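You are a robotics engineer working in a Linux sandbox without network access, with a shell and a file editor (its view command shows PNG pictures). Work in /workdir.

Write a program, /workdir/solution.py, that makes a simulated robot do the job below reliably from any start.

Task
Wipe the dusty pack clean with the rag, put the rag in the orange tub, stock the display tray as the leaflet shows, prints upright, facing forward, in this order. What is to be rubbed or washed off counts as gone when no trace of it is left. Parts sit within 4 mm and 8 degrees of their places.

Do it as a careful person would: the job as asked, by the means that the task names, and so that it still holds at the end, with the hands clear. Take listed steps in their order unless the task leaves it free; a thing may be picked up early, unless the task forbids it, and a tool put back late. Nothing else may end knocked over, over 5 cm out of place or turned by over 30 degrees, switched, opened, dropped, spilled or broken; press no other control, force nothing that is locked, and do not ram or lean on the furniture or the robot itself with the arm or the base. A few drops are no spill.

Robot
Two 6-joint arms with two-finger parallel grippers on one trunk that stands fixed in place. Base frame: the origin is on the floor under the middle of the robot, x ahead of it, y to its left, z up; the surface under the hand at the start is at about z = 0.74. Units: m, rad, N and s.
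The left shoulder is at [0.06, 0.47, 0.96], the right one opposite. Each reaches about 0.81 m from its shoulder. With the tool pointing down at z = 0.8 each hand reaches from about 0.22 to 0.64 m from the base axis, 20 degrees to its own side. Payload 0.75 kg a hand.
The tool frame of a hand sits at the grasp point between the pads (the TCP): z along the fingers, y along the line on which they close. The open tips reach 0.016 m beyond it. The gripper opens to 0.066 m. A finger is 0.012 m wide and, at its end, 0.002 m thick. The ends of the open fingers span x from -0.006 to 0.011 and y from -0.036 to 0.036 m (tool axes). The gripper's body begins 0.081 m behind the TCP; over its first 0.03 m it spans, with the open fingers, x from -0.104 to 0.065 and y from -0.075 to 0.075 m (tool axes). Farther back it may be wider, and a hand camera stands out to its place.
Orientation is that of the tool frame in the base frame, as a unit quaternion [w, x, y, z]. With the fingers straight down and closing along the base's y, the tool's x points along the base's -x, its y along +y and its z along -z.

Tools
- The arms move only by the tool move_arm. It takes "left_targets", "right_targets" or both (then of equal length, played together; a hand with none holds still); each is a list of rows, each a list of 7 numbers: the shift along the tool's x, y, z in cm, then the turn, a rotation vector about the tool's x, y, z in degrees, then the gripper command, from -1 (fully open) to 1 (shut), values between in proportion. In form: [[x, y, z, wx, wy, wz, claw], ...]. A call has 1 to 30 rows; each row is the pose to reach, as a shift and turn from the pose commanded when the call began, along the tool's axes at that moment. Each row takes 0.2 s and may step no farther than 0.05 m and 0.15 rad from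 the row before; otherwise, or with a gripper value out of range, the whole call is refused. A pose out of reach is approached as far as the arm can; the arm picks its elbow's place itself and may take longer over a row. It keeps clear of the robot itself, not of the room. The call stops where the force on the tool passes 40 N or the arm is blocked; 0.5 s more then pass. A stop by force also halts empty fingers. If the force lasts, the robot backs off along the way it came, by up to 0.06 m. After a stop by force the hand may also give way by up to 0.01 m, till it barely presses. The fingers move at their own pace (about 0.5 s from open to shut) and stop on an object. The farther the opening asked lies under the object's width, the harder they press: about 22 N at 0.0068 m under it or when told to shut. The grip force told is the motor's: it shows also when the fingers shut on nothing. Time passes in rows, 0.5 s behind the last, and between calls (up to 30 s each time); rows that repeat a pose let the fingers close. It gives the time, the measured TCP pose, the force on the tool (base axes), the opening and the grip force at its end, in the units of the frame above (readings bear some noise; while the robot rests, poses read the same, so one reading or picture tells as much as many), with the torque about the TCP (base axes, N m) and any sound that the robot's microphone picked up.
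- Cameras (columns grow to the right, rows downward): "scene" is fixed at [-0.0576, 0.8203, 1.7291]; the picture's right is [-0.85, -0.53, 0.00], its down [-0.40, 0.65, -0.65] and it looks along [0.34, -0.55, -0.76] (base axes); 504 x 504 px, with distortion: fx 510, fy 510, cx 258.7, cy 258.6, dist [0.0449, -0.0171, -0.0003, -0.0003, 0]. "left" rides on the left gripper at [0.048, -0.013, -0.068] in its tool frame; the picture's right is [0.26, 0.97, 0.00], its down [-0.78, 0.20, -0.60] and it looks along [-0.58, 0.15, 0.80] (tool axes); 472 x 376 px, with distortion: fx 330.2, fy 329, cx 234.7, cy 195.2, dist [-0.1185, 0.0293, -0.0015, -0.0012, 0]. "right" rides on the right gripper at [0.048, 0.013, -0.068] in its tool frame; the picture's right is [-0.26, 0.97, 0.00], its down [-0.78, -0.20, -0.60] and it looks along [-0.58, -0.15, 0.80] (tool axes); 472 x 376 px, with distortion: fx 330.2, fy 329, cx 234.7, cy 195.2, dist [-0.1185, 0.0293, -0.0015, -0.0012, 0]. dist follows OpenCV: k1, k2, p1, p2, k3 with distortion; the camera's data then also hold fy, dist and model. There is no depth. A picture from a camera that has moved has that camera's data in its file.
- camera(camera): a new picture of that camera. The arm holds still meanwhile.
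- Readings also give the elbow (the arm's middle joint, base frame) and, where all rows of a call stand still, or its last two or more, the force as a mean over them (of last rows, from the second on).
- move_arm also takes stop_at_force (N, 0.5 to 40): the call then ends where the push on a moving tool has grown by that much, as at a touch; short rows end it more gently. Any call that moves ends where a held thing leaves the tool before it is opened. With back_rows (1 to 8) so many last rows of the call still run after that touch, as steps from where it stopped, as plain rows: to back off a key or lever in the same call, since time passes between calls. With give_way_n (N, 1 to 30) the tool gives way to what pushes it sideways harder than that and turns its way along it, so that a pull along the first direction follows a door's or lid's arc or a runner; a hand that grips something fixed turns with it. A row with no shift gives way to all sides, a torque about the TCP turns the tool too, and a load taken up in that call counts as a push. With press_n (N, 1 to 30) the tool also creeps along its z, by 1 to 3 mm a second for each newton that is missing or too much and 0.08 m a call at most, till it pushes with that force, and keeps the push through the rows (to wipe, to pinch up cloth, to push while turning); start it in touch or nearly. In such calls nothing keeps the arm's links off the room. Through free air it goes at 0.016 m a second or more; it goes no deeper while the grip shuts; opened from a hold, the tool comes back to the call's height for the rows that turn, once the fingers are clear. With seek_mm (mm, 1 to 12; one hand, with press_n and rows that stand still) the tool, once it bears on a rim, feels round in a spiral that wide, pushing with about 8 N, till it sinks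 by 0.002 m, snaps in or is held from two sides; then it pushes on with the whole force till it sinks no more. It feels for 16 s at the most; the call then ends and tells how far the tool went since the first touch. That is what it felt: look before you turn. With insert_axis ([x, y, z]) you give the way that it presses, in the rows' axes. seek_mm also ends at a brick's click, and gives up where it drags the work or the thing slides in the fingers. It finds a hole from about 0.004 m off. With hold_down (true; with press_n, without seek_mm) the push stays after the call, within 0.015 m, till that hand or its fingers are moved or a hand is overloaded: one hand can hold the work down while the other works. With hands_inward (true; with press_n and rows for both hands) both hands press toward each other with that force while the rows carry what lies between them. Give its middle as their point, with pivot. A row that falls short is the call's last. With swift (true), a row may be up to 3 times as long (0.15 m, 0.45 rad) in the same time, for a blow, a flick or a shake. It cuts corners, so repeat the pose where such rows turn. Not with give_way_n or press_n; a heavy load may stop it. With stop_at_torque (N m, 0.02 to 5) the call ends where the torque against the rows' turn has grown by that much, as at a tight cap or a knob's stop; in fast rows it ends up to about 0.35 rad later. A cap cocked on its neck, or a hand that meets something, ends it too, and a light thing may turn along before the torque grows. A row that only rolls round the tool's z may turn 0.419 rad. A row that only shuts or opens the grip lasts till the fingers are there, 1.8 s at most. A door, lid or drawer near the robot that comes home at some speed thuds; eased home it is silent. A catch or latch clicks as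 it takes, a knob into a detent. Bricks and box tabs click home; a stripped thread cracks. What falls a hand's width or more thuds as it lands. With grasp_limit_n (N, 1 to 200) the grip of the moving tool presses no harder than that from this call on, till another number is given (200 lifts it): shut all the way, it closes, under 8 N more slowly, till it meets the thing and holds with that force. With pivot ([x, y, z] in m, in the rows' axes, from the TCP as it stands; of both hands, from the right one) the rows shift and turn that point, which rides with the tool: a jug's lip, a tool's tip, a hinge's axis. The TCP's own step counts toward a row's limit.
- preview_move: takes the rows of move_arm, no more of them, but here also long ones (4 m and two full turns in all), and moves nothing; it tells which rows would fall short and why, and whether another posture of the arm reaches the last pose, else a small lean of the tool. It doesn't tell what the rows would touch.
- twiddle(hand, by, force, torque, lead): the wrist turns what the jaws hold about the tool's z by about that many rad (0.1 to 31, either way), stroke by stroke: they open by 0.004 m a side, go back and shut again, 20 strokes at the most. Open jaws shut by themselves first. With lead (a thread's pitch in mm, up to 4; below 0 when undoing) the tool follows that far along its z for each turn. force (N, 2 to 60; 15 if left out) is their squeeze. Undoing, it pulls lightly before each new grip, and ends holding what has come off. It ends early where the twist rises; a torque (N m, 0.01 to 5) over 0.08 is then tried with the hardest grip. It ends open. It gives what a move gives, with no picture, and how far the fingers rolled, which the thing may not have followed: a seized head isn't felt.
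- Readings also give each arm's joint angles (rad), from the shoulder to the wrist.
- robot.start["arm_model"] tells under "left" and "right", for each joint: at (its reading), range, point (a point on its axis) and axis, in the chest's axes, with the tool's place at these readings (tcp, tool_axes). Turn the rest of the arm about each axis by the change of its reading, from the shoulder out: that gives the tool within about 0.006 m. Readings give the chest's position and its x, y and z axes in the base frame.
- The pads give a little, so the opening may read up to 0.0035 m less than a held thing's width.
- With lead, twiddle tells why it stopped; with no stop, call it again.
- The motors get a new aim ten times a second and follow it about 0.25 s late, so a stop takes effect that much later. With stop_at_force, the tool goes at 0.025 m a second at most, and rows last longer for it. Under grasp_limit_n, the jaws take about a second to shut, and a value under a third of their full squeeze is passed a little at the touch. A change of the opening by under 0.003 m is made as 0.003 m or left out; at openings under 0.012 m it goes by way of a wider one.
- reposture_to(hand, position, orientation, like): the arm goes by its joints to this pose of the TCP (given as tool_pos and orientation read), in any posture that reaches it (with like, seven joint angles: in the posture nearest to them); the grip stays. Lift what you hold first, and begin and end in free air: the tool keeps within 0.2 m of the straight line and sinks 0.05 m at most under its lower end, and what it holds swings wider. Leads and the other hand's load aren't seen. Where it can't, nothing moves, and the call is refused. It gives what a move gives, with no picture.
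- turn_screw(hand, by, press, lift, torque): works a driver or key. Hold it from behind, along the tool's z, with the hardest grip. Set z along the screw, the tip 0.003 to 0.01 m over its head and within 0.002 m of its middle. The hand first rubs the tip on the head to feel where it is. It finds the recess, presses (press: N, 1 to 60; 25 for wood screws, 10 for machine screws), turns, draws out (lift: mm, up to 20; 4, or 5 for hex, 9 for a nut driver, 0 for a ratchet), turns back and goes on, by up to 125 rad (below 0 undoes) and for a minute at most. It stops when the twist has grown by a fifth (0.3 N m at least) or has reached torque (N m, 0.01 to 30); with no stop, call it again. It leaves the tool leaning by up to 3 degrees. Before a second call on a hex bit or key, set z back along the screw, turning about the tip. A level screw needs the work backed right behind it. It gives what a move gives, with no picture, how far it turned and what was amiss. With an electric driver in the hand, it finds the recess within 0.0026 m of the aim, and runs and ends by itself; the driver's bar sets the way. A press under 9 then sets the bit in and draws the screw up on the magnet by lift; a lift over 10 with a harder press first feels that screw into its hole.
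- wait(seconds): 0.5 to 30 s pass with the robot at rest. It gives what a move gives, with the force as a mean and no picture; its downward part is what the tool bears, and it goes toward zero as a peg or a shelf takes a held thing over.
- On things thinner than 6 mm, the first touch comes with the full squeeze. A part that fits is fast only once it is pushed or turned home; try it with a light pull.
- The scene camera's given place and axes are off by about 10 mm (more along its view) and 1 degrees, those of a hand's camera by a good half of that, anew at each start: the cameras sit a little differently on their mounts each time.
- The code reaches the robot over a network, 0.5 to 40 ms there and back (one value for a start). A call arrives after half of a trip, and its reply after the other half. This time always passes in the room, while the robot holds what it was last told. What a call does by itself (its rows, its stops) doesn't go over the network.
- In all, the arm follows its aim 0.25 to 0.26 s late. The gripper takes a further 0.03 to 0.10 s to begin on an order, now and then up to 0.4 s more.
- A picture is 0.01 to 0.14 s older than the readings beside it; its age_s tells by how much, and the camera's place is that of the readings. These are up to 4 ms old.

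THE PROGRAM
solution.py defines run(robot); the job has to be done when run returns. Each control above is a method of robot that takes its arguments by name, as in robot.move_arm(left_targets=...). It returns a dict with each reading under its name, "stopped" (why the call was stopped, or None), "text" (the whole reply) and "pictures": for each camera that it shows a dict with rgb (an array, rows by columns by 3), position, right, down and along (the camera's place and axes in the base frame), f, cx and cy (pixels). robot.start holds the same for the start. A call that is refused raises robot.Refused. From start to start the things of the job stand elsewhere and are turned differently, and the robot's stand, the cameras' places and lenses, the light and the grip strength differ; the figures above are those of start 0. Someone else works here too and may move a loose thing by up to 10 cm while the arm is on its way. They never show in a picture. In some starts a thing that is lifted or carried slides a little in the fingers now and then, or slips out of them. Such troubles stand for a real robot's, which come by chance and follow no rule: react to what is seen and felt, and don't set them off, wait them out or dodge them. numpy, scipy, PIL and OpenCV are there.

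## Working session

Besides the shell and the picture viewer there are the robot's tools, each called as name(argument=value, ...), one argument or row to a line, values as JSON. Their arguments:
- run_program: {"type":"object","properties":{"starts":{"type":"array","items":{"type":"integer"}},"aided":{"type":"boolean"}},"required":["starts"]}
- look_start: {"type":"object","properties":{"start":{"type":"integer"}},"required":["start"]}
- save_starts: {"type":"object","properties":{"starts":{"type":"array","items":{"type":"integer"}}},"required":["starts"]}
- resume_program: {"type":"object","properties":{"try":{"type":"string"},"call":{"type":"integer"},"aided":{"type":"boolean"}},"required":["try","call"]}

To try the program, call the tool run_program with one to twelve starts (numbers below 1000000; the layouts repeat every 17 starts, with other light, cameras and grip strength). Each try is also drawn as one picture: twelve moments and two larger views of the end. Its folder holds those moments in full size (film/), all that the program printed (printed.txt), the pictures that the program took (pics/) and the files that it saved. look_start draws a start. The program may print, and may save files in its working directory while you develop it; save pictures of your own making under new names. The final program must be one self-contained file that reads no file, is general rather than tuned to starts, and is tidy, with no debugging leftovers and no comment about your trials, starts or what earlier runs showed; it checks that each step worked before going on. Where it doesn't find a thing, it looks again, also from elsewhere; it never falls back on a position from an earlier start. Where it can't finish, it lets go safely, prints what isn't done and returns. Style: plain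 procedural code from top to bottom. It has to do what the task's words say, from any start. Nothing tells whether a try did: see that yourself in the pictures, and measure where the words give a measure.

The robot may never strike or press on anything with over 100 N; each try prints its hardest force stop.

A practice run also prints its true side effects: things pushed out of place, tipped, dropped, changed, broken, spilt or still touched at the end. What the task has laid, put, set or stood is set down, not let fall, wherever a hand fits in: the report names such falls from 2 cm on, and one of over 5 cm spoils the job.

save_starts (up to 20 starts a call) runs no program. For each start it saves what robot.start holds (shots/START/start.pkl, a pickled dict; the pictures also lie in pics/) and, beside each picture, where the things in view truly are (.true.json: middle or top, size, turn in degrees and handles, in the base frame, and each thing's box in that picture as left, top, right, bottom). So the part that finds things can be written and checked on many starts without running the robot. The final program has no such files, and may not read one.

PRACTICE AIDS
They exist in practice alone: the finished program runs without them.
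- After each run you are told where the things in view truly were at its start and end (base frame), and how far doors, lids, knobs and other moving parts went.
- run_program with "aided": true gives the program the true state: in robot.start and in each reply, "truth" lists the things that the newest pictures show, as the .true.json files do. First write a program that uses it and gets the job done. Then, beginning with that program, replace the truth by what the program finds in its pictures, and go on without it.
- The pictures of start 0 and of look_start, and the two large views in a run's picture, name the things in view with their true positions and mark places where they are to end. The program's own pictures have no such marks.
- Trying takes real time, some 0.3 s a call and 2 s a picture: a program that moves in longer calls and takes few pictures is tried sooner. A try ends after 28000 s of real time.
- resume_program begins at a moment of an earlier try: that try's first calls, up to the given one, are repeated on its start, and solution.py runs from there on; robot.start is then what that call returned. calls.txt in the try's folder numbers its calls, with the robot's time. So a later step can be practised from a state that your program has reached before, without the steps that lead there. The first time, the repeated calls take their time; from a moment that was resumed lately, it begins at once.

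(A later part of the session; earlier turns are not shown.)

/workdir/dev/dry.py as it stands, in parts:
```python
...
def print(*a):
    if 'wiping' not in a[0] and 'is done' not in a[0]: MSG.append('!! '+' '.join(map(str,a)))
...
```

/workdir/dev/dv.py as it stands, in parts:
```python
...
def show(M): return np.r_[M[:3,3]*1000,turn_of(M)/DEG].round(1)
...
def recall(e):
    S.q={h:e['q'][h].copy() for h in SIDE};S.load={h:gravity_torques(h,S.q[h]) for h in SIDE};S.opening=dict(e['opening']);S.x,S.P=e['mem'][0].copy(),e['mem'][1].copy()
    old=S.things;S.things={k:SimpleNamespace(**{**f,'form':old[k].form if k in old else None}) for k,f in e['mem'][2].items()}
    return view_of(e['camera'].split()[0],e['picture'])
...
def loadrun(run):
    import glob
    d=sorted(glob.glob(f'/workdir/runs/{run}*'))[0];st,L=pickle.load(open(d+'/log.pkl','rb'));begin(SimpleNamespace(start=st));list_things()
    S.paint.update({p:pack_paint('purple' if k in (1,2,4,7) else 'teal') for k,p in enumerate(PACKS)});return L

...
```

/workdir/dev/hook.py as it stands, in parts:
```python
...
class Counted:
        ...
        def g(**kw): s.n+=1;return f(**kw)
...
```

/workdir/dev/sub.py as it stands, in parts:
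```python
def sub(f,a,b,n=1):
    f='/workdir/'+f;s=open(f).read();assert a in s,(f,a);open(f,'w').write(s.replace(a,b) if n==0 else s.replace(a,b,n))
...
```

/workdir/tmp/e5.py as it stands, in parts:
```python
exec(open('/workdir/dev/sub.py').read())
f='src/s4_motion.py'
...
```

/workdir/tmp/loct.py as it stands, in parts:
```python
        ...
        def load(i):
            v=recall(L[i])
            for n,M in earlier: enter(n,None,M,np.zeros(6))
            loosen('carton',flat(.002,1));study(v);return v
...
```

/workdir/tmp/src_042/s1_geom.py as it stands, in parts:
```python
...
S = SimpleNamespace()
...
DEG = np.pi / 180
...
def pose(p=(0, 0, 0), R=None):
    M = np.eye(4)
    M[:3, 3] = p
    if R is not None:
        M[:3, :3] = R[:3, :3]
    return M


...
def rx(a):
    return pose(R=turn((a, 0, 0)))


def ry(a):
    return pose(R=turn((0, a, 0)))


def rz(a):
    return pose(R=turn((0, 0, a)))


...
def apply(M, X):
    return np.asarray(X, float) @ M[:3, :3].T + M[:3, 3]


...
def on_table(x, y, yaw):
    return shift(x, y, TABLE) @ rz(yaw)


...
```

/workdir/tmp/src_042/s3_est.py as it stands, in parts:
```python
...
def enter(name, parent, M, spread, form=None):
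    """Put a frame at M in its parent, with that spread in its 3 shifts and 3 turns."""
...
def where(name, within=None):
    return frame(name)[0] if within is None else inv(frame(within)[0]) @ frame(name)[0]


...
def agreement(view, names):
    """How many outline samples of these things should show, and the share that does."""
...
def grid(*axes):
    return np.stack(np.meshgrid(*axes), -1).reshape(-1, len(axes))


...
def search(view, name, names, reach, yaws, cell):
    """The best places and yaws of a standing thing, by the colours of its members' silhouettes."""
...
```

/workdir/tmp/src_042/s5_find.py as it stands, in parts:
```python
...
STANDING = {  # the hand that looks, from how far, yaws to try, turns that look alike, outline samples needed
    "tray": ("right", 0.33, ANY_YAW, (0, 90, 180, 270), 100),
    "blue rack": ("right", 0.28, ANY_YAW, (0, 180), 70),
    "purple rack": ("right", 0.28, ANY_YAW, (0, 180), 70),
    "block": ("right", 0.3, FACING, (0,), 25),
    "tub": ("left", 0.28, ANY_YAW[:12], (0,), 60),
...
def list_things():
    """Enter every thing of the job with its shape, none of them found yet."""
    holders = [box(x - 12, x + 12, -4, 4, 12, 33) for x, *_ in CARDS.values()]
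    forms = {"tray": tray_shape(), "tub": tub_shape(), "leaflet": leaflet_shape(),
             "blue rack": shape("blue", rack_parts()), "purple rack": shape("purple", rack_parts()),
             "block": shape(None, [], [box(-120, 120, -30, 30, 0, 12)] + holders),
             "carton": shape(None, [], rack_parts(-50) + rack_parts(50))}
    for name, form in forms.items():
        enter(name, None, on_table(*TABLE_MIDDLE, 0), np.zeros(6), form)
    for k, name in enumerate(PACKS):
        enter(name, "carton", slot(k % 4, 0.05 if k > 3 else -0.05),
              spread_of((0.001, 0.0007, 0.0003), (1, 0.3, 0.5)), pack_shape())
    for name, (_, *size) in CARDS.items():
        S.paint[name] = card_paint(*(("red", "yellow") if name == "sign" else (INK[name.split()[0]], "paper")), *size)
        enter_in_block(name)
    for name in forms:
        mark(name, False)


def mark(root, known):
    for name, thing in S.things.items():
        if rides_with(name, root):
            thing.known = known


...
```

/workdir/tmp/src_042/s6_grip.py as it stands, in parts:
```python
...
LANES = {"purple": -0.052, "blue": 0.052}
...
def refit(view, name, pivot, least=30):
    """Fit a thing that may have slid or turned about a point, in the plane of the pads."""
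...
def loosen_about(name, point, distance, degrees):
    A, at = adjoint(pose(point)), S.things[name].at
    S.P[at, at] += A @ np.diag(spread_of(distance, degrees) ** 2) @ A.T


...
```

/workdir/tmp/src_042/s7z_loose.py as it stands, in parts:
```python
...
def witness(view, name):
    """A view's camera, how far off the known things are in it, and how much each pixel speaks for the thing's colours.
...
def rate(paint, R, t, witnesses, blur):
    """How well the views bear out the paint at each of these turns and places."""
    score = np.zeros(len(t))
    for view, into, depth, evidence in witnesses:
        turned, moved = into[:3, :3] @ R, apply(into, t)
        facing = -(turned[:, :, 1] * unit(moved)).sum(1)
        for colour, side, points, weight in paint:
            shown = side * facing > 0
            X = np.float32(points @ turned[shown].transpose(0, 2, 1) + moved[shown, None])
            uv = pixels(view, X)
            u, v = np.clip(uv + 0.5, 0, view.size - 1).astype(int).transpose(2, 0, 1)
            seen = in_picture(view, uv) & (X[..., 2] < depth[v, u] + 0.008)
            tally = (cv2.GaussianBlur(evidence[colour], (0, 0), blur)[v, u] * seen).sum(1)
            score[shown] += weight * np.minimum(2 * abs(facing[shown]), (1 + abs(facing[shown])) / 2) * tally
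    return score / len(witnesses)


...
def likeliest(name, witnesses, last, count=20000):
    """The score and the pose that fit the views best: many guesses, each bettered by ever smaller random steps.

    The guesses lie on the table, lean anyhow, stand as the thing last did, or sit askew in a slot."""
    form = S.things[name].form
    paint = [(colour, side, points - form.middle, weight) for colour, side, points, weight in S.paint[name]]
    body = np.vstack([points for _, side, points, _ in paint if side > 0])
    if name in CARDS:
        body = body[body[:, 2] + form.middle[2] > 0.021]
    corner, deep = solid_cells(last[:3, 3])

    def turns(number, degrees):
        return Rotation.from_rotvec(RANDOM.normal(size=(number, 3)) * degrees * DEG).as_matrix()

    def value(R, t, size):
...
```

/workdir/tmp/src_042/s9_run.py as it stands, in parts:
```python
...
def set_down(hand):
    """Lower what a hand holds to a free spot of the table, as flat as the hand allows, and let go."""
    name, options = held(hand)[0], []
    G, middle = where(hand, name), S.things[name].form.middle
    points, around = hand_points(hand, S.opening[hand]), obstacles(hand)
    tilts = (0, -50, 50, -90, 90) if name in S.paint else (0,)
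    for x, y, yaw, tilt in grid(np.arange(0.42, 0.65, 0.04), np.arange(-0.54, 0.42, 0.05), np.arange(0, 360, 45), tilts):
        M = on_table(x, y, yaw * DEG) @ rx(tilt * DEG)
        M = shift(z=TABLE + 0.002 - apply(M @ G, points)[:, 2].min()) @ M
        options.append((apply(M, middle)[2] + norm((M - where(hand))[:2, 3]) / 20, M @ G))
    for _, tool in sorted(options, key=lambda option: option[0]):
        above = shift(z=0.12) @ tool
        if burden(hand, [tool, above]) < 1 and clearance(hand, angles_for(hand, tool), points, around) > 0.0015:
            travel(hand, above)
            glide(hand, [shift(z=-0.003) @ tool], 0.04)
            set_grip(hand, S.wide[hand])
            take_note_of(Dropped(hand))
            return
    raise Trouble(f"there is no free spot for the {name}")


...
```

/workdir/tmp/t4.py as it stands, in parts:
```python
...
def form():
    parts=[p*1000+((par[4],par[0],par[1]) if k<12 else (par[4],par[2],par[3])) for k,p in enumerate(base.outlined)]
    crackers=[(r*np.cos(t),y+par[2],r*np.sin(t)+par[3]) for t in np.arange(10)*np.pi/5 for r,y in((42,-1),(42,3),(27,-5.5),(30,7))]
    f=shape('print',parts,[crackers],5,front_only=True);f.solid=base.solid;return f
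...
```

```bash
cd /workdir && cat src/s6_grip.py
```

```text
# ---------------------------------------------------------------- ways to take hold

TIP = np.array([0.0035, 0, 0.016])
REACH = 0.594
LANES = {"purple": -0.052, "blue": 0.052}


def grasp(point, lean=0, pitch=0, flip=0):
    """A tool pose, in a thing's frame, with the fingertips at that point and closing along its y.

    The hand leans so many degrees to the thing's right, and pitches so many to its front."""
    return pose(point) @ rx(pitch * DEG) @ ry(lean * DEG) @ DOWN @ rz(flip * np.pi) @ pose(-TIP)


def across_fins(x, y, lean, pitch, flip):
    """Across two neighbouring fins; a leaning hand stays higher, or its fingers would wedge in the slots."""
    return grasp((x, y, 0.039 + 0.0045 * (lean / 50) ** 2), lean, pitch, flip)


def rack_grasps():
    return [(abs(lean) / 50 + abs(pitch + 4) / 25, across_fins(0, y, lean, pitch, flip))
            for y in (-0.016, 0.02) for lean in range(-45, 46, 9) for pitch in (4, -4, -14) for flip in (0, 1)]


def dragging_grasps():
    """At either end of a rack that is too far off to be carried."""
    return [(abs(lean) / 100 + ((pitch + 6) / 15) ** 2, across_fins(lean / 3000, y, lean, pitch, flip))
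            for y in (-0.052, 0.056) for lean in range(-60, 61, 10) for pitch in (20, 12, 4, -4, -14, -24) for flip in (0, 1)]


def pack_grasps(hand):
    """By the upper corner on the hand's own side, which leaves the other corner to the other hand."""
    side = -SIDE[hand]
    return [(abs(lean - 35) / 30 + (pitch / 16) ** 2, grasp((0.016 * side, 0, 0.032), lean * side, pitch, flip))
            for lean in (25, 35, 45, 55, 62) for pitch in (0, 8, 15, 22) for flip in (0, 1)]


def card_grasps(name):
    top = CARDS[name][-1] / 1000
    aside = 0.03 * (name == "sign")
    return [(abs(lean) / 50, grasp((aside * np.sin(lean * DEG), 0, top - 0.018), lean, 0, flip))
            for lean in range(-30, 61, 10) for flip in (0, 1)]


def any_pinches(name):
    """By the faces of a pack or a card, from all round."""
    if name in PACKS:
        spots = [(x, z, np.arctan2(2 * x, z)) for x, z in grid((-0.016, 0, 0.016), (-0.032, 0, 0.032)) if x or z]
    else:
        half, bottom, top = np.array(CARDS[name][1:]) / 1000
        spots = [(0, top - 0.018, 0), (0, min(0.6 * bottom, 0.025), np.pi)]
        spots += [(side * (half - 0.016), (bottom + top) / 2, side * np.pi / 2) for side in (-1, 1)]
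    return [(abs(lean) / 40 + (pitch / 16) ** 2, shift(x, 0, z) @ ry(outward) @ grasp((0, 0, 0), lean, pitch, flip))
            for x, z, outward in spots for lean in (-40, -20, 0, 20, 40) for flip in (0, 1)
            for pitch in ((0, -12, 12, -22, 22) if name in PACKS else (0,))]


def edge_grasps(name):
    """Across the plate or the stem of a lying card, from its front or its back."""
    half, bottom, top = np.array(CARDS[name][1:]) / 1000
    level = (bottom + top) / 2
    spots = [(1.0, side * 0.68 * half, level, 0) for side in (-1, 1)]
    spots += [(0.3 - z, 0, z, 90) for z in (0.085, 0.06, 0.035, 0.012)] if name == "sign" else [
        (0, 0, level, 90), (0.5, 0, 0.011, 90)]
    return [(cost + abs(lean) / 8, shift(x, 0, z) @ ry(turned * DEG) @ grasp((0, 0, 0), lean, pitch, flip))
            for cost, x, z, turned in spots for pitch in (-90, 90)
            for lean in (0, -12, 12, -22, 22, -32, 32) for flip in (0, 1)]


def thickness(name, G):
    """How thick a flat thing is between the fingertips of that grasp."""
    point, across = apply(G, TIP) * (1, 0, 1), G[:3, 1]
    return 0.2 - sum(first_hits(S.things[name].form.solid, point + 0.1 * way, -way[None])[0] for way in (across, -across))


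def rim_grasps():
    """On the tray's rim, along its flaring wall and away from its sockets."""
    sides = ((0.098, (0,)), (0.112, (-0.07, 0, 0.07)), (0.098, (-0.07, 0.07)), (0.112, (-0.07, 0, 0.07)))
    places = [rz(k * np.pi / 2) @ shift(x, -reach) for k, (reach, spots) in enumerate(sides) for x in spots]
    return [(abs(lean) / 50 + (pitch - 13) / 10 + norm(place[:2, 3]) * 10, place @ grasp((0, 0, 0.034), lean, pitch, flip))
            for place in places for lean in (-30, -15, 0, 15, 30, 45) for pitch in (13, 17) for flip in (0, 1)]


def fin_grasps():
    """Across the two front fins of the carton's left lane."""
    return [(abs(lean) / 100 + abs(pitch + 4) / 25 + abs(x) * 10, grasp((x, -0.052, 0.039), lean, pitch, flip))
            for x in (-0.06, -0.075) for lean in range(-65, -30, 10) for pitch in (4, -4, -14) for flip in (0, 1)]


def burden(hand, poses):
    """The worst strain over tool poses; infinite if one is out of reach."""
    worst = 0
    for M in poses:
        q = angles_for(hand, M)
        if q is None:
            return np.inf
        worst = max(worst, strain(q))
    return worst


def room(hand, poses, opening, around):
    points = hand_points(hand, opening, False)
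    return min(clearance(hand, angles_for(hand, M), points, around, 0.008) for M in poses)


def ranked(hand, grasps, places, opening, skip=(), least=0.008):
    """The grasps that serve at all these poses of a thing, the best first."""
    around = obstacles(hand, skip, False)
    options = [(cost + burden(hand, [M @ G for M in places]), G) for cost, G in grasps]
    for cost, G in sorted(options, key=lambda option: option[0]):
        if cost < np.inf and room(hand, [M @ G for M in places], opening, around) > least:
            yield G


def choose(hand, name, grasps, places, opening, skip=()):
    for least in (0.008, 0.005):
        for G in ranked(hand, grasps, places, opening, [name, *skip], least):
            return G
    raise Trouble(f"the {hand} hand has no way to hold the {name}")


# ---------------------------------------------------------------- taking, watching and letting go

def root_of(name):
    parent = S.things[name].parent
    return name if parent is None else root_of(parent)


def confirm(view, name, reach=0.008, degrees=3):
    """Fit a thing at rest; break off where the view shows that a standing one has been moved by more than so much."""
    if name not in STANDING:
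        return lock_on(view, [name], 20) > 0
    loosen(name, flat(0.0005, 0.3))
    least = STANDING[name][4] / 2
    if lock_on(view, members(name), least) or (name == "tray" and lock_on(view, [name], least)):
        return True
    count, share = agreement(view, members(name))
    if count >= least and (share > 0.7 or relock(view, name, reach, degrees)):
        return True
    if count >= least and share < 0.3:
        raise Moved(name)
    return False


def refit(view, name, pivot, least=30):
    """Fit a thing that may have slid or turned about a point, in the plane of the pads."""
    if lock_on(view, [name], least) or holds_true(view, [name], least):
        return True
    if name in STANDING:  # a rack's fins are all alike, so most of it has to show
        least = 90
    turns = [pose(pivot) @ rx(tilt) @ ry(angle) @ pose(-pivot) for tilt, angle in grid(steps_to(16, 8), steps_to(39, 3)) * DEG]
    slides = grid(steps_to(0.014, 0.0028), [0], steps_to(0.02, 0.0028))
    memory = remember()
    for D in best_matches(view, name, [name], turns, slides, 0.0017)[:5]:
        thing = S.things[name]
        enter(name, thing.parent, where(name, thing.parent) @ D, spread_of((0.004, 0.003, 0.004), (5, 4, 5)))
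        if lock_on(view, [name], least, [10, 10, 7, 7, 5, 5, 3, 3, 3]):
            return True
        restore(memory)
    return False


def pinch_point(name, hand):
    return apply(where(hand, name), TIP)


def loosen_about(name, point, distance, degrees):
    A, at = adjoint(pose(point)), S.things[name].at
    S.P[at, at] += A @ np.diag(spread_of(distance, degrees) ** 2) @ A.T


def unsettle(name, hand, distance, degrees):
    """A held thing may have shifted and turned about the fingertips."""
    loosen_about(name, pinch_point(name, hand), distance, degrees)


def face(hand, M, point, flatter=0):
    """Turn the hand's camera to a point in the frame M, from its front and the hand's own side.

    Goes from one standpoint to the next as long as it is asked to."""
    standpoints = [(35, 32, 0.25), (10, 32, 0.25), (50, 32, 0.25), (20, 42, 0.25), (35, 45, 0.27), (60, 25, 0.25),
                   (50, 45, 0.29), (0, 42, 0.25), (-20, 40, 0.25), (-45, 35, 0.27),
                   (45, 28, 0.33), (25, 28, 0.33), (60, 28, 0.34), (45, 22, 0.42), (30, 22, 0.42)]
    for aside, dip, distance in standpoints:
        if aim_camera(hand, apply(M, point), distance, slant(yaw_of(M) + (90 - SIDE[hand] * aside) * DEG, dip - flatter)):
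            yield snap(hand)


def inspect(name, hand, views):
    """Measure, from the next standpoint that serves, how a thing sits in the fingers."""
    for _, view in zip(range(4), views):
        if refit(view, name, pinch_point(name, hand)):
            return view
    raise Trouble(f"the {name} is not seen in the {hand} hand")


def close_on(hand, name, G, force, entry, camera=None):
    """Move in round a thing and grip it; look and true up at the entry pose, where the fingers pass its edge."""
    glide(hand, [where(name) @ entry])
    if camera:
        confirm(snap(camera), root_of(name))
    settle(hand, where(name) @ entry, TIP, 0.0015, 2)
    glide(hand, [where(name) @ G], 0.04)
    settle(hand, where(name) @ G, TIP, 0.0015, 1)
    return pinch(hand, force)


def seize(name, hand, G, degrees):
    """From now on the thing rides with the fingers, which have centred it between them."""
    across = np.eye(3)[abs(G[:3, 1]).argmax()]
    aside = across * (across @ (pinch_point(name, hand) - apply(G, TIP)))
    enter(name, hand, where(name, hand) @ pose(aside), np.zeros(6))
    unsettle(name, hand, (0.0015, 0.0005, 0.0015), degrees)


def tool_for(name, hand, M):
    """The tool pose that brings the held thing to M."""
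    return M @ where(hand, name)


def bring(name, hand, M, point, speed=0.05, within=0.0008, tries=3):
    """Move a held thing straight to M, and true up one of its points."""
    glide(hand, [tool_for(name, hand, M)], speed)
    return settle(hand, tool_for(name, hand, M), apply(where(name, hand), point), within, tries)


def let_go(name, hand, parent, opening, rise):
    set_grip(hand, opening)
    hand_to(name, parent, spread_of(0.001, 1.5))
    glide(hand, [where(name) @ shift(z=rise) @ where(hand, name)])


# ---------------------------------------------------------------- sliding things within reach

SLIDING = {"tray": ("right", rim_grasps, 0.029), "carton": ("left", fin_grasps, 0.064),
           "purple rack": ("right", dragging_grasps, 0.064), "blue rack": ("right", dragging_grasps, 0.064)}


def gap_round(name, M, around):
    """The least distance of a thing at M from the obstacles."""
    X, least = apply(M, S.things[name].form.skin[::3]), np.inf
    for into, form in around:
        local = apply(into, X)
        local = local[norm(local - form.middle, axis=1) < form.radius + 0.03]
        if len(local):
            least = min(least, (form.solid[..., :3] @ local.T + form.solid[..., 3:]).max(1).min())
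    return least


def way_to(name, goal):
    return [between(where(name), goal, share) for share in np.linspace(0, 1, 7)]


def slide(name, goal):
    """Drag a standing thing over the table, then see where it is."""
    hand, grasps, opening = SLIDING[name]
    here, back, around = where(name), shift(z=-0.07), obstacles(hand, arms=False)
    grasps = [(cost, G, room(hand, [here @ G, here @ G @ back], opening, around)) for cost, G in grasps()
              if burden(hand, [here @ G, here @ G @ back, goal @ G @ back]) < np.inf]
    grasps = [(cost + 1000 * max(0.0085 - gap, 0), G) for cost, G, gap in grasps if gap > 0.005]
    G = choose(hand, name, grasps, way_to(name, goal), opening, family(name))
    travel(hand, here @ G @ back, opening)
    confirm(snap(hand), name)
    width = close_on(hand, name, G, 24, G @ shift(z=-0.032), hand)
    note("slide", name, width, show(G), show(inv(here) @ goal))
    if width > 0.002:
        glide(hand, [M @ G for M in way_to(name, goal)[1:]], 0.03)
    M = where(hand) @ inv(G)
    put(name, *M[:2, 3], yaw_of(M), flat(0.006, 4))
    set_grip(hand, opening)
    glide(hand, [where(hand) @ back])
    park(hand)
    check(name, hand)
    note("slid", show(inv(goal) @ where(name)))


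def stretch(hand, M, tools):
    """How far from the shoulder the wrist is at the farthest of these tool poses on a thing at M."""
    return norm(apply(M, np.array(tools)[:, :3] @ (0, 0, -HAND, 1)) - SHOULDER[hand], axis=1).max()


def bring_within_reach(name, tools):
    """Slide and turn a thing as little as will do for the hand to reach these tool poses on it."""
    hand = SLIDING[name][0]
    if stretch(hand, where(name), tools) < REACH:
        return
    check(name, hand)
    here, around, options = where(name), obstacles(hand, family(name), False)[0], []
    for dx, dy, angle in np.mgrid[-0.07:0.031:0.01, -0.07:0.071:0.01, -51:52:3].reshape(3, -1).T:
        M = shift(dx, dy) @ here @ rz(angle * DEG)
        options.append((max(stretch(hand, M, tools) - REACH + 0.016, 0) * 100 + (np.hypot(dx, dy) / 0.08) ** 2 + (angle / 50) ** 2, M))
    for _, M in sorted(options, key=lambda option: option[0]):
        if all(gap_round(name, step, around) > 0.012 for step in way_to(name, M)[:1:-1]):
            slide(name, M)
            if stretch(hand, where(name), tools) > max(REACH, stretch(hand, M, tools) + 0.01):
                raise Trouble(f"the {name} has not followed")
            return
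    raise Trouble(f"there is no room to move the {name}")


def put_back(name):
    """Slide a thing back to where it stood at first, unless it is close to that."""
    def astray():
        d = nudge_of(inv(S.home[name]) @ where(name))
        return norm(d[:3]) > 0.03 or norm(d[3:]) > 20 * DEG

    if astray():
        slide(name, S.home[name])
        if astray():
            raise Trouble(f"the {name} is not back in its place")
```

```bash
cd /workdir && sed -n 1,112p src/s3_est.py | grep -v '^$' | head -100; sed -n 295,437p src/s3_est.py
```

```text
# ---------------------------------------------------------------- what is known of arms and things
def enter(name, parent, M, spread, form=None):
    """Put a frame at M in its parent, with that spread in its 3 shifts and 3 turns."""
    if name not in S.things:
        size = len(S.x)
        S.things[name] = SimpleNamespace(at=slice(size, size + 6), form=form, arm=None)
        S.x, S.P = np.pad(S.x, (0, 6)), np.pad(S.P, (0, 6))
    thing = S.things[name]
    thing.parent, thing.pose, thing.known = parent, M, True
    S.x[thing.at] = S.P[thing.at, :] = S.P[:, thing.at] = 0
    loosen(name, spread)
def loosen(name, spread):
    at = S.things[name].at
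    S.P[at, at] += np.diag(np.square(spread))
def spread_of(shifts, degrees):
    return np.r_[np.broadcast_to(shifts, 3), np.broadcast_to(degrees, 3) * DEG]
def flat(distance, degrees):
    return spread_of((distance, distance, 0), (0, 0, degrees))
def frame(name):
    """Pose of a frame, and how it twists in the room with each state of the filter."""
    if name is None:
        return np.eye(4), np.zeros((6, len(S.x)))
    thing = S.things[name]
    M, J = frame(thing.parent)
    if thing.arm:
        flex = S.things[thing.arm + " flex"].at
        tool, points, axes = chain(thing.arm, S.q[thing.arm] + joint_errors(thing.arm, S.load[thing.arm]))
        axes = axes @ M[:3, :3].T
        J[:, thing.at] = np.vstack([np.cross(apply(M, points), axes).T, axes.T])
        J[:, flex] = J[:, thing.at] * S.load[thing.arm]
        return M @ tool, J
    M = M @ thing.pose @ nudge(S.x[thing.at])
    J[:, thing.at] = adjoint(M)
    return M, J
def where(name, within=None):
    return frame(name)[0] if within is None else inv(frame(within)[0]) @ frame(name)[0]
def joint_errors(hand, load):
    return S.x[S.things[hand + " joints"].at] + S.x[S.things[hand + " flex"].at] * load
def doubt(name, within):
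    """Spread of a thing's pose against another frame, in the thing's own axes."""
    M, J = frame(name)
    J = adjoint(inv(M)) @ (J - frame(within)[1])
    return np.sqrt(np.maximum(np.diag(J @ S.P @ J.T), 0))
def hand_to(name, parent, spread):
    """From now on the thing rides with another frame."""
    (M, J), (N, K), thing = frame(name), frame(parent), S.things[name]
    F = np.eye(len(S.x))
    F[thing.at] = adjoint(inv(M)) @ (J - K)
    S.P = F @ S.P @ F.T
    thing.parent, thing.pose, S.x[thing.at] = parent, inv(N) @ M, 0
    loosen(name, spread)
def rides_with(name, root):
    return name is not None and (name == root or rides_with(S.things[name].parent, root))
def family(root):
    return [name for name, thing in S.things.items() if thing.form and thing.known and rides_with(name, root)]
def note_arm(hand, tool):
    """Take in where the motors say the tool is; part of its error fades as the arm moves."""
    q = solve(hand, tool, S.q[hand])
    if q is not None:
        at, keep = S.things[hand].at, np.exp(-abs(q - S.q[hand]).sum() / 1.0)
        S.x[at] *= keep
        S.P[at, :] *= keep
        S.P[:, at] *= keep
        loosen(hand, spread_of(0.0004, 0.1) * np.sqrt(1 - keep ** 2))
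        S.q[hand], S.load[hand] = q, gravity_torques(hand, q)
def note_reply(reply):
    for hand in SIDE:
        note_arm(hand, read_tool(reply, hand))
        S.opening[hand] = reply[hand + "_opening"]
        for side in (-1, 1):
            S.things[f"{hand} finger {side}"].pose = shift(y=side * S.opening[hand] / 2)
def read_tool(reply, hand):
    return pose(reply[hand + "_tool_pos"], from_quaternion(reply[hand + "_orientation"]))
def read_camera(picture):
    u, _, v = np.linalg.svd(np.array([picture["right"], picture["down"], picture["along"]]).T)
    return pose(picture["position"], u @ v)
def begin(robot):
    start = robot.start
    S.robot, S.things, S.x, S.P = robot, {}, np.zeros(0), np.zeros((0, 0))
    S.rough_cast = {camera: rough_cast(picture) for camera, picture in start["pictures"].items()}

def adjust(view, names, spans):
    """Correct the filter so that the outlines of these things lie on the picture's edges.

    Gives how surprising the correction was, as a squared number of spreads."""
    before, size = S.x.copy(), len(S.x)
    for k, span in enumerate(spans):
        if k == 0 or (span != spans[k - 1] and spans[k - 1] > 4):
            samples = {name: outline(view, name) for name in names}
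        C, K = frame(view.camera)
        H, pull = np.zeros((size, size)), np.zeros(size)
        for name in names:
            if len(samples[name][0]):
                M, J = frame(name)
                normal, offset, clear = find_edges(view, name, samples[name], span)
                X = apply(inv(C) @ M, samples[name][0])
                slope = np.c_[normal, -(normal * X[:, :2]).sum(1) / X[:, 2]] * view.picture["f"] / X[:, 2:]
                slope = slope @ (inv(M) @ C)[:3, :3].T
                rows = np.c_[slope, np.cross(samples[name][0], slope), np.ones(len(X))]
                noise = max(0.7, span / 4)
                weight = clear / noise ** 2 / (1 + (offset / noise) ** 2)
                h, g = rows.T @ (rows * weight[:, None]), rows.T @ (weight * offset)
                floor = inv(np.eye(7) + h @ np.diag(np.r_[spread_of(0.0001, 0.05), BLOOM] ** 2))[:6]
                J = adjoint(inv(M)) @ (J - K)
                H += J.T @ floor @ h[:, :6] @ J
                pull += J.T @ floor @ g
        gain = inv(np.eye(size) + H @ S.P)
        force = gain @ (pull + H @ (S.x - before))
        S.x = before + S.P @ force
    S.P = S.P @ gain
    S.P = (S.P + S.P.T) / 2
    return force @ (S.x - before)


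def agreement(view, names):
    """How many outline samples of these things should show, and the share that does."""
    fits = [np.zeros(0)]
    for name in names:
        samples = outline(view, name)
        if len(samples[0]):
            _, offset, clear = find_edges(view, name, samples, 3)
            slack = S.things[name].form.slack * view.picture["f"] / norm(where(name, view.camera)[:3, 3])
            fits.append((clear > 0) & (abs(offset) < 1.2 + slack))
    fits = np.concatenate(fits)
    return len(fits), fits.sum() / max(len(fits), 1)


def remember():
    return S.x.copy(), S.P.copy(), {name: dict(vars(thing)) for name, thing in S.things.items()}


def restore(memory):
    S.x, S.P = memory[0].copy(), memory[1].copy()
    for name, fields in memory[2].items():
        vars(S.things[name]).update(fields)


def spans_for(view, names):
    """Search widths in pixels, from what is in doubt down to the finest."""
    widest = 0
    for name in names:
        spread, form = doubt(name, view.camera), S.things[name].form
        far = max(norm(apply(where(name, view.camera), form.middle)), 0.08)
        lever = norm(form.middle) + form.radius / 2
        widest = max(widest, 2.5 * (spread[:3].max() + lever * spread[3:].max()) * view.picture["f"] / far)
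    return [span for span in (40, 40, 28, 20, 14, 10, 10, 7, 5, 5) if span < widest + 3] + [3, 3, 3]


def lock_on(view, names, least, spans=None):
    """Fit these things' outlines, and keep the result only if the picture bears it out."""
    memory = remember()
    surprise = adjust(view, names, spans or spans_for(view, names))
    count, share = agreement(view, names)
    if count >= least and share >= 0.64 and surprise < 30 + 3 * len(names):
        return count * share
    restore(memory)
    return 0


def holds_true(view, names, least):
    """Whether the picture bears out these things' poses as they stand."""
    count, share = agreement(view, names)
    return count >= least and share > 0.7


def grid(*axes):
    return np.stack(np.meshgrid(*axes), -1).reshape(-1, len(axes))


def steps_to(reach, step):
    return np.arange(-round(reach / step), round(reach / step) + 1) * step


def best_matches(view, root, names, turns, shifts, width):
    """Turns and shifts in the root's frame, ranked by how well the things' colours then end at their outlines."""
    to_camera, sides, found = where(root, view.camera), [], []
    for name in names:
        points, _, out = outline(view, name)
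        sides += [(view.colours[S.things[name].form.colour], sign, apply(where(name, root), points - sign * width * out))
                  for sign in (-1, 1) if len(points)]
    for R in turns if sides else ():
        score = sum(sign * sample(colour, pixels(view, apply(to_camera, apply(R, X) + shifts[:, None]))).sum(1)
                    for colour, sign, X in sides)
        found.append((score.max(), pose(shifts[score.argmax()]) @ R))
    return [D for _, D in sorted(found, key=lambda entry: -entry[0])]


def search(view, name, names, reach, yaws, cell):
    """The best places and yaws of a standing thing, by the colours of its members' silhouettes."""
    root, C = where(name), where(view.camera)
    eye, steps, found = C[:3, 3], np.round(np.broadcast_to(reach, 2) / cell).astype(int), []
    upright = on_table(*root[:2, 3], 0)
    layers = []
    for member in names:
        form, inside = S.things[member].form, where(member, name)
        corners = [apply(inside, part) for part in form.sought]
        height = TABLE + np.vstack(corners)[:, 2].mean()
        half = int((1.15 * norm(np.vstack(corners)[:, :2], axis=1).max() + 0.04) / cell)
        gx, gy = np.meshgrid(*(np.arange(-n - half, n + half + 1) * cell for n in steps), indexing="ij")
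        X = np.stack([gx + root[0, 3], gy + root[1, 3], np.full(gx.shape, height)], -1)
        uv = pixels(view, apply(inv(C), X))
        has = sample(view.colours[form.colour], uv) * in_picture(view, uv)
        lacks = (1 - has) * (1 - sample(view.robot, uv)) * in_picture(view, uv)
        layers.append((corners, height, half, has.astype(np.float32), (has - form.strict * lacks).astype(np.float32)))
    for yaw in yaws:
        score = 0
        for corners, height, half, has, evidence in layers:
            mask = np.zeros((2 * half + 1, 2 * half + 1), np.uint8)
            for part in corners:
                rays = apply(upright @ rz(yaw), part) - eye
                spots = (eye + rays * (height - eye[2]) / np.minimum(rays[:, 2:], -0.02) - root[:3, 3]) / cell + half
                cv2.fillConvexPoly(mask, cv2.convexHull((spots[:, 1::-1] * 16).astype(np.int32)), 1, shift=4)
            ring = cv2.dilate(mask, np.ones((7, 7), np.uint8)) - cv2.dilate(mask, np.ones((3, 3), np.uint8))
            score += (cv2.matchTemplate(evidence, mask.astype(np.float32), cv2.TM_CCORR)
                      - form.apart * cv2.matchTemplate(has, ring.astype(np.float32), cv2.TM_CCORR)) / max(mask.sum(), 1)
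        spot = np.unravel_index(score.argmax(), score.shape)
        found.append((score.max() / len(layers), *(root[:2, 3] + (np.array(spot) - steps) * cell), yaw))
    return sorted(found, reverse=True)


def fingers(hand):
    return [f"{hand} finger {side}" for side in (-1, 1)]
```

```bash
cd /workdir && for f in runs/0{21,23,25,26,27,28,29,30,31,32,33,35,36,38,39,40,41,42,24}_*/notes.txt; do [ -f $f ] && awk -v F=$f '/release/{r=1} /Dropped/{if(!r){d=1}; r=0; next} d&&/forget/{print F, $0; d=0}' $f; done | cut -c1-150; grep -l Dropped runs/03{4,7}_*/printed.txt | xargs grep -c Dropped; ls -d runs/0{21,23,25,26,27,28,29,30,31,32,33,34,35,36,37,38,39,40,41,42,24}_* | wc -l
```

```text
runs/023_start39/notes.txt [1024s r1127 n133 c509] forget sign [ 388.6 -414.8  796.5   -0.1   -0.4  -78.2] | op 65.4 0.0
runs/026_start2014/notes.txt [276s r963 n56 c150] forget blue rack [ 553.9 -353.4  807.1   -0.    -0.4  -86.7] | op 65.9 10.4
runs/026_start2014/notes.txt [301s r984 n61 c167] forget blue rack [ 547.4 -354.1  804.9    0.1   -0.3  -86.6] | op 65.9 2.9
runs/026_start2015/notes.txt [240s r793 n49 c118] forget purple rack [ 477.  -599.4  796.8   -0.     0.4   52.1] | op 65.9 9.4
runs/038_start7026/notes.txt [891s r1449 n120 c449] forget pack 3 [659.2 349.9 880.7  -7.8   5.6 -63.1] | op 0.0 65.7
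runs/039_start76/notes.txt [661s r661 n98 c351] forget pack 6 [608.4 120.5 862.9 -12.2   9.7 -76. ] | op 0.0 65.7
runs/039_start76/notes.txt [838s r826 n113 c424] forget pack 3 [623.4 228.1 856.5 -14.1  10.9 -75.5] | op 0.0 66.0
runs/040_start76/notes.txt [145s r126 n34 c90] forget purple rack [ 568.3 -542.2  814.2   -0.3    0.4  -50.3] | op 66.0 16.8
runs/041_start92/notes.txt [727s r721 n102 c376] forget pack 6 [701.1 184.9 847.8 -14.    7.8 -51.6] | op 0.0 66.0
runs/041_start92/notes.txt [813s r802 n109 c406] forget pack 6 [701.8 189.2 856.2 -14.7   7.9 -51.1] | op 0.0 66.0
runs/041_start96/notes.txt [302s r271 n65 c196] forget blue rack [ 671.2 -238.6  802.1    0.7   -0.4 -101.2] | op 66.1 0.0
runs/041_start96/notes.txt [1044s r1027 n141 c538] forget pack 6 [679.9 235.1 858.9 -14.    8.2 -61. ] | op 0.0 65.8
runs/041_start96/notes.txt [1272s r1270 n163 c629] forget pack 3 [667.5 345.8 854.5 -14.6   9.2 -59.1] | op 0.0 65.8
runs/041_start99/notes.txt [127s r117 n37 c81] forget purple rack [ 387.2 -459.   814.7    0.4   -0.1  179.9] | op 66.0 14.3
runs/041_start99/notes.txt [538s r519 n99 c318] forget pack 2 [546.  257.2 857.1 -12.3  11.6 -85.2] | op 0.0 66.0
runs/042_start92/notes.txt [181s r173 n47 c114] forget blue rack [ 466.6 -185.3  864.     0.2   -0.1  -90.8] | op 66.0 0.0
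runs/042_start94/notes.txt [111s r112 n31 c67] forget purple rack [ 481.2 -597.6  792.9    0.2    0.    52.1] | op 66.0 0.0
runs/042_start94/notes.txt [476s r469 n87 c270] forget pack 1 [520.8 175.6 844.6 -12.3  11.9 -89.3] | op 0.0 66.0
runs/042_start96/notes.txt [262s r243 n54 c153] forget purple rack [ 563.9 -400.6  804.2   -0.    -0.2  -86.4] | op 66.1 0.0
runs/042_start99/notes.txt [703s r711 n104 c357] forget pack 5 [516.9 152.7 874.2  -9.3   8.6 -86.2] | op 0.0 66.0
runs/024_start36/notes.txt [222s r220 n57 c146] forget pack 4 [486.4 163.5 864.4 -10.2  10.7 -90.6] | op 0.0 64.2
runs/024_start41/notes.txt [260s r246 n63 c171] forget pack 4 [583.9 139.2 873.3  -8.6   9.6 -96.3] | op 0.0 64.3
runs/024_start41/notes.txt [777s r760 n111 c373] forget pack 2 [639.7 263.3 872.7 -11.7   5.7 -50.3] | op 0.0 65.7
runs/024_start46/notes.txt [509s r502 n88 c292] forget pack 7 [578.5 154.7 863.9  -9.4  10.5 -93.2] | op 0.0 65.6
runs/024_start60/notes.txt [1292s r1329 n146 c550] forget pack 6 [286.9 -48.7 957.1  -5.  -72.5 164.1] | op 66.1 0.0
runs/024_start62/notes.txt [331s r307 n70 c204] forget pack 4 [580.8 219.1 858.8 -12.4  11.6 -84.5] | op 0.0 63.8
runs/034_start6004/printed.txt:1
runs/037_start7011/printed.txt:1
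122ls: cannot access 'runs/029_*': No such file or directory
ls: cannot access 'runs/030_*': No such file or directory
ls: cannot access 'runs/031_*': No such file or directory
ls: cannot access 'runs/032_*': No such file or directory
```

```bash
cd /workdir && python3 - <<'E'
import glob,re
bad=[];n=0
for f in sorted(glob.glob('runs/0[34]*/notes.txt')):
    grp=[]
    for l in list(open(f))+['x']:
        m=re.search(r'front (\w+) rack (-?\d+) (\S+) (\S+) (\S+)',l)
        if m and (not grp or (int(m[2]) not in [g[0] for g in grp] and grp[0][4]==m[1])): grp.append((int(m[2]),float(m[3]),float(m[4]),float(m[5]),m[1]));continue
        if grp:
            n+=1;best=max(max(g[1:3]) for g in grp)
            if best<0.86 or grp[-1][3]<=0.12: bad.append((f.split('/')[1],[g[1:4] for g in grp]))
        grp=[(int(m[2]),float(m[3]),float(m[4]),float(m[5]),m[1])] if m else []
print(n)
for b in bad: print(b)
E
sed -n 60,162p src/s2_shapes.py
```

```text
122
('038_start7031', [(0.84, 0.6, 0.14)])
('038_start7033', [(0.81, 0.39, 0.16)])
('038_start7036', [(0.81, 0.58, 0.13)])
('039_start79', [(0.02, 0.03, -0.0), (0.1, 0.11, -0.0), (0.08, 0.1, -0.0), (0.1, 0.11, -0.0), (0.5, 0.3, 0.06)])
('040_start79', [(0.73, 0.26, 0.12)])
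('041_start94', [(0.77, 0.41, 0.15)])
('042_start106', [(1.0, 0.85, 0.12)])
('042_start92', [(0.97, 0.82, 0.12)])
('042_start92', [(0.19, 0.18, 0.0), (0.49, 0.48, 0.01), (0.6, 0.36, 0.1), (0.24, 0.4, 0.06), (0.16, 0.19, 0.05)])
('042_start92', [(0.22, 0.16, 0.01), (0.57, 0.45, 0.07), (0.24, 0.41, 0.03), (0.29, 0.39, -0.0), (0.17, 0.23, -0.01)])
('042_start92', [(0.65, 0.73, -0.05), (0.43, 0.51, -0.09), (0.41, 0.46, -0.11), (0.49, 0.45, -0.09), (0.59, 0.47, -0.03)])
('042_start92', [(0.17, 0.16, 0.0), (0.48, 0.43, 0.02), (0.64, 0.41, 0.12), (0.35, 0.4, 0.1), (0.18, 0.19, 0.1)])
('042_start92', [(0.71, 0.74, -0.02), (0.48, 0.51, -0.04), (0.42, 0.47, -0.06), (0.49, 0.47, -0.05), (0.59, 0.48, 0.01)])
('042_start92', [(0.69, 0.69, 0.0), (0.5, 0.57, -0.04), (0.43, 0.48, -0.06), (0.49, 0.45, -0.04), (0.59, 0.51, 0.0)])
('042_start96', [(0.79, 0.52, 0.14)])

def rack_parts(x=0):
    parts = [box(x - 48, x + 48, -86, 85.5, 0, 2), box(x - 48, x - 46.5, -79, 79, 0, 33),
             box(x + 46.5, x + 48, -79, 79, 0, 33)]
    profile = ((-4.5, 0), (6.6, 0), (-4.5, 10), (5.4, 47), (19.2, 47), (10.2, 54.3), (16.8, 54.3))
    for fin in range(5):
        parts.append([(x + dx, 36 * fin - 81.4 + y, z) for dx in (-44.3, 44.3) for y, z in profile])
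    return parts


SOCKETS = {"purple ticket": (-52, -112.3), "blue ticket": (52, -112.3), "sign": (0, 112.3)}


def walls(a, b, thick, height):
    return [box(*sorted((s * a, s * (a - thick))), -b, b, 0, height) for s in (-1, 1)] + [
        box(-a, a, *sorted((s * b, s * (b - thick))), 0, height) for s in (-1, 1)]


def tray_shape():
    rim = sum((rounded(121.5 - inset, 107.5 - inset, 12.6 - inset, z)
               for inset, z in ((0.6, 47.8), (0, 49.8), (0.3, 52.9), (3.7, 55))), [])
    sockets = [box(x - 12, x + 12, y - 4.3, y + 4.3, 31.2, 54.4) for x, y in SOCKETS.values()]
    body = rounded(103, 87.8, 4, 0) + rounded(113, 97.8, 7, 48)
    return shape("grey", [rim] + sockets, [body], apart=3, solid=walls(121.5, 107.5, 11, 55) + sockets,
                 hiding=walls(121.5, 107.5, 10, 55))


def tub_shape():
    body = rounded(73, 73, 14, 0) + rounded(77.5, 77.5, 17.7, 5) + rounded(79.2, 79.2, 17.7, 37)
    return shape("orange", [body], solid=walls(79, 79, 3, 37))


def pack_shape():
    """A pillow pack, known by the stripes on its two crinkled seals and the band across its front."""
    stripes = (  # y and z of each stripe's middle, and the slopes of its y along x and z
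        (-0.8, 58.3, -0.22, -0.17), (-0.7, 59.8, 0.14, -0.05), (0.3, 60.0, 0.06, 0.14),
        (2.0, 58.7, 0.01, 0.11), (1.1, 58.9, -0.1, 0.06), (-0.3, 58.6, -0.05, -0.13),
        (-1.3, -58.1, -0.03, 0.18), (-0.9, -58.7, -0.06, 0.02), (-0.5, -58.4, 0.09, -0.02),
        (-0.7, -58.7, -0.07, 0.01), (0.3, -59.2, -0.01, 0.05), (-0.6, -59.2, -0.1, -0.06))
    corners = [(dx - 0.564 * dz, dy, dz) for dx in (-3.9, 3.9) for dy in (-0.3, 0.3) for dz in (-3.9, 3.9)]
    prints = [[(13.78 * (k % 6) - 31.9 + dx, y + dy + along * dx + up * dz, z + dz) for dx, dy, dz in corners]
              for k, (y, z, along, up) in enumerate(stripes)]
    band = ((-43.2, -1.6), (-30, -7.7), (-15, -7.3), (15, -7.1), (30, -7.8), (43.2, -1.1))
    for ends in zip(band, band[1:]):
        prints.append([(x, y + dy, z + 0.121 * x) for x, y in ends for dy in (-0.8, -0.3) for z in (-17.0, 8.9)])
    crackers = [(r * np.cos(t), y, r * np.sin(t)) for t in np.arange(10) * np.pi / 5
                for r, y in ((42, -1), (42, 3), (27, -5.5), (30, 7))]
    pillow = box(-43, 43, -1, 1, -62, 62) + box(-28, 28, -9, 9, -38, 38)
    return shape("print", prints, [crackers], 5, sought=prints[:6], strict=0.3,
                 printed=True, slack=0.0006, solid=[pillow],
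                 hiding=[*prints[12:], crackers, box(-43, 43, -1, 1, 54.5, 63)])


def card_shape(colour, half_width, bottom, top):
    """A sign or a ticket: a plate on a flat stem."""
    return shape(colour, [box(-half_width, half_width, -1.5, 1.5, bottom, top), box(-9, 9, -1.5, 1.5, 0, bottom)],
                 step=3, strict=0.3, slack=0.0008)


def label_shape():
    """A ticket known by its white label, for where its outline is lost against the racks."""
    plate = [box(-28, 28, -1.4, 1.5, 25, 60), box(-9, 9, -1.4, 1.5, 0, 25)]
    return shape("label", [box(-23.3, 23.3, -1.6, -1.5, 28.5, 55)], plate, 2, printed=True)


def leaflet_shape():
    sheet = [(x, y + dy, z) for x in (-210, 210) for dy in (0, 2) for y, z in ((0, 0), (134, 265))]
    return shape("white", [sheet], step=12, strict=0.4, solid=[sheet + box(-210, 210, 130, 134, 0, 2)])


def stand_shape():
    """The robot's own stand and the feet of its arms, in the base frame; the arms refuse to come close to them."""
    def parts(more):
        feet = [[(60 + (78 + more) * np.cos(t), y + (78 + more) * np.sin(t), z) for t in np.arange(8) * np.pi / 4
                 for z in (835, 990)] for y in (-470, 470)]
        return [box(-200, 172 + more, -620, 620, 600, 835 + more)] + feet

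    return shape(None, [], parts(0), solid=parts(14))


# ---------------------------------------------------------------- paint: colour, side (-1 front), points, weight

def dabs(colour, side, x, z, depth, weight=1.0):
    return colour, side, np.c_[x, np.full(len(x), side * depth), z] / 1000, weight


def pack_paint(ink):
    across = np.arange(-33, 34, 13.2)
    x, z = grid(np.arange(-32, 33, 16), (-33, -24, -8, 4, 16, 32)).T
    disc = np.hypot(x, z) < 38
    bare = disc & (abs(z + 4) > 15)
    return [*(dabs(ink, side, *grid(across + 2.5, (-58.8, 59.2)).T, 0, 2) for side in (-1, 1)),
            dabs(ink, -1, *grid(across, (-11, 3)).T, 7),
            dabs("pale", -1, x[bare], z[bare], 6, 0.7), dabs("pale", 1, x[disc], z[disc], 7, 0.6)]


def card_paint(ink, label, half_width, bottom, top):
    x, z = grid(np.r_[np.linspace(2.5 - half_width, half_width - 2.5, 6), -6, 6],
                np.r_[np.linspace(3, bottom - 6, 4), np.linspace(bottom + 2, top - 2.5, 5)]).T
    card = (z > bottom) | (abs(x) < 9)
    inner = (abs(x) < half_width - 5) & (z > bottom + 4) & (z < top - 5)
    return [dabs(ink, -1, x[card & ~inner], z[card & ~inner], 1.5), dabs(label, -1, x[inner], z[inner], 1.5),
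            dabs(ink, 1, x[card], z[card], 1.5)]
```

```bash
cd /workdir && grep -n "S.paint" src/*.py | cut -c1-170; cat dev/sub.py; cat dev/load.py; cat > tmp/ed42.py <<'E'
exec(open('dev/sub.py').read())
sub('s2_shapes','''# ---------------------------------------------------------------- paint: colour, side (-1 front), points, weight
''','''# ---------------------------------------------------------------- paint: colour, side (-1 front, 0 both), points, weight
''')
sub('s2_shapes','''def card_paint(''','''def rack_paint(colour):
    rims = [grid((-46, 46), np.linspace(-half, half, 5), [z]) for half, z in ((84, 1), (77, 31))]
    fins = grid((-42, 0, 42), 36 * np.arange(5) - 68, [52])
    return [(colour, 0, np.vstack(rims + [fins]) / 1000, 1.0)]


def card_paint(''')
sub('s5_find','''    for name in forms:
        mark(name, False)
''','''    S.paint.update({colour + " rack": rack_paint(colour) for colour in LANES})
    for name in forms:
        mark(name, False)
''')
sub('s9_run','if name in S.paint else (0,)','if name not in STANDING else (0,)')
sub('s7z_loose','shown = side * facing > 0','shown = side * facing >= 0')
sub('s7z_loose','''            score[shown] += weight * np.minimum(2 * abs(facing[shown]), (1 + abs(facing[shown])) / 2) * tally
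''','''            square = abs(facing[shown]) if side else 1
            score[shown] += weight * np.minimum(2 * square, (1 + square) / 2) * tally
''')
sub('s7z_loose','for _, side, points, _ in paint if side > 0])','for _, side, points, _ in paint if side >= 0])')
E
python3 tmp/ed42.py; cat > tmp/perch.py <<'E'
exec(open('dev/load.py').read())
L=loadrun('042_start92')
name='blue rack'
def wit(i):
    v=recall(L[i]);mark(name,False);return witness(v,name)
for i in range(47,62): print(i,L[i]['tag'],L[i]['camera'],show(where(recall(L[i]).camera))[:3])
last=on_table(.4666,-.1853,-90.8*DEG)
mid=S.things[name].form.middle
for sel in ((47,48,49),(56,58,59),(77,78,79),(120,122,123)):
    W=[wit(i) for i in sel];t=time.time()
    sc,M=likeliest(name,W,last)
    flips=[pose(mid)@D@pose(-mid) for D in (np.eye(4),rx(np.pi),ry(np.pi),rz(np.pi))]
    M=max((M@D for D in flips),key=lambda M:np.trace(inv(last)@M))
    print(sel,round(sc,1),show(M),apply(M,mid).round(3),round(time.time()-t,1))
    for i in sel:
        v=recall(L[i]);enter(name,None,M,np.zeros(6));loosen_about(name,mid,.004,4)
        print('  ',refit(v,name,mid,20),agreement(v,[name]),show(where(name)))
E
python3 tmp/perch.py
```

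```text
src/s3_est.py:115:    S.rag_held, S.clean_passes, S.home, S.paint, S.tumbled, S.tried = False, 0, {}, {}, set(), []
src/s5_find.py:53:        S.paint[name] = card_paint(*(("red", "yellow") if name == "sign" else (INK[name.split()[0]], "paper")), *size)
src/s7z_loose.py:17:    depth, known = np.full(len(uv), 9.0), {colour: np.zeros(len(uv), np.float32) for colour, *_ in S.paint[name]}
src/s7z_loose.py:25:            alike = [points for its, side, points, _ in S.paint.get(other, ()) if its == colour and side * eye[1] > 0]
src/s7z_loose.py:82:    paint = [(colour, side, points - form.middle, weight) for colour, side, points, weight in S.paint[name]]
src/s8_stock.py:146:        S.paint.update(dict.fromkeys(names, pack_paint(INK[colour])))
src/s9_run.py:65:    tilts = (0, -50, 50, -90, 90) if name in S.paint else (0,)
def sub(f,a,b,n=1):
    f='/workdir/'+f;s=open(f).read();assert a in s,(f,a);open(f,'w').write(s.replace(a,b) if n==0 else s.replace(a,b,n))
def block(f,start,end,new):
    f='/workdir/'+f;s=open(f).read();a=s.index(start);b=s.index(end,a+1) if end else len(s);open(f,'w').write(s[:a]+new+s[b:])
import glob
for _f in sorted(glob.glob('/workdir/src/s[1-9]*.py'))+['/workdir/dev/dv.py']: exec(compile(open(_f).read(),_f,'exec'))
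if os.path.exists('/workdir/tmp/a.png'): os.remove('/workdir/tmp/a.png')
47 look<find right camera [ 358.8 -260.6 1014.1]
48 look<find right camera [ 346.4 -209.8 1016.8]
49 look<find right camera [ 474.5 -346.2 1013.7]
50 find<recover scene camera [ 106.7 -905.6 1453. ]
51 look<find right camera [ 398.8 -241.9 1019.9]
52 look<find right camera [ 405.8 -222.9 1014.2]
53 look<find right camera [ 453.4 -346.1 1014.6]
54 look<tell_front right camera [ 419.6 -261.4 1032.7]
55 look<tell_front right camera [ 448.5 -292.9 1032.2]
56 look<tell_front right camera [ 486.5 -306.8 1032.8]
57 look<tell_front right camera [ 407.2 -222.6 1032.7]
58 look<tell_front right camera [ 411.9 -182.2 1033.3]
59 look<check right camera [ 388.5 -278.5 1017.7]
60 look<find right camera [ 388.1 -278.9 1017.8]
61 look<find right camera [ 400.8 -215.9 1016.9]Traceback (most recent call last):
  File "/workdir/tmp/ed42.py", line 2, in <module>
    sub('s2_shapes','''# ---------------------------------------------------------------- paint: colour, side (-1 front), points, weight
    ~~~^^^^^^^^^^^^^^^^^^^^^^^^^^^^^^^^^^^^^^^^^^^^^^^^^^^^^^^^^^^^^^^^^^^^^^^^^^^^^^^^^^^^^^^^^^^^^^^^^^^^^^^^^^^^^^^^^^^^^^^^^^^^^^^^^
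    ''','''# ---------------------------------------------------------------- paint: colour, side (-1 front, 0 both), points, weight
    ^^^^^^^^^^^^^^^^^^^^^^^^^^^^^^^^^^^^^^^^^^^^^^^^^^^^^^^^^^^^^^^^^^^^^^^^^^^^^^^^^^^^^^^^^^^^^^^^^^^^^^^^^^^^^^^^^^^^^^^^^^^^^^^^
    ''')
    ^^^^
  File "<string>", line 2, in sub
FileNotFoundError: [Errno 2] No such file or directory: '/workdir/s2_shapes'
Traceback (most recent call last):
  File "/workdir/tmp/perch.py", line 10, in <module>
    W=[wit(i) for i in sel];t=time.time()
       ~~~^^^
  File "/workdir/tmp/perch.py", line 5, in wit
    v=recall(L[i]);mark(name,False);return witness(v,name)
                                           ~~~~~~~^^^^^^^^
  File "/workdir/src/s7z_loose.py", line 17, in witness
    depth, known = np.full(len(uv), 9.0), {colour: np.zeros(len(uv), np.float32) for colour, *_ in S.paint[name]}
                                                                                                   ~~~~~~~^^^^^^
KeyError: 'blue rack'
```

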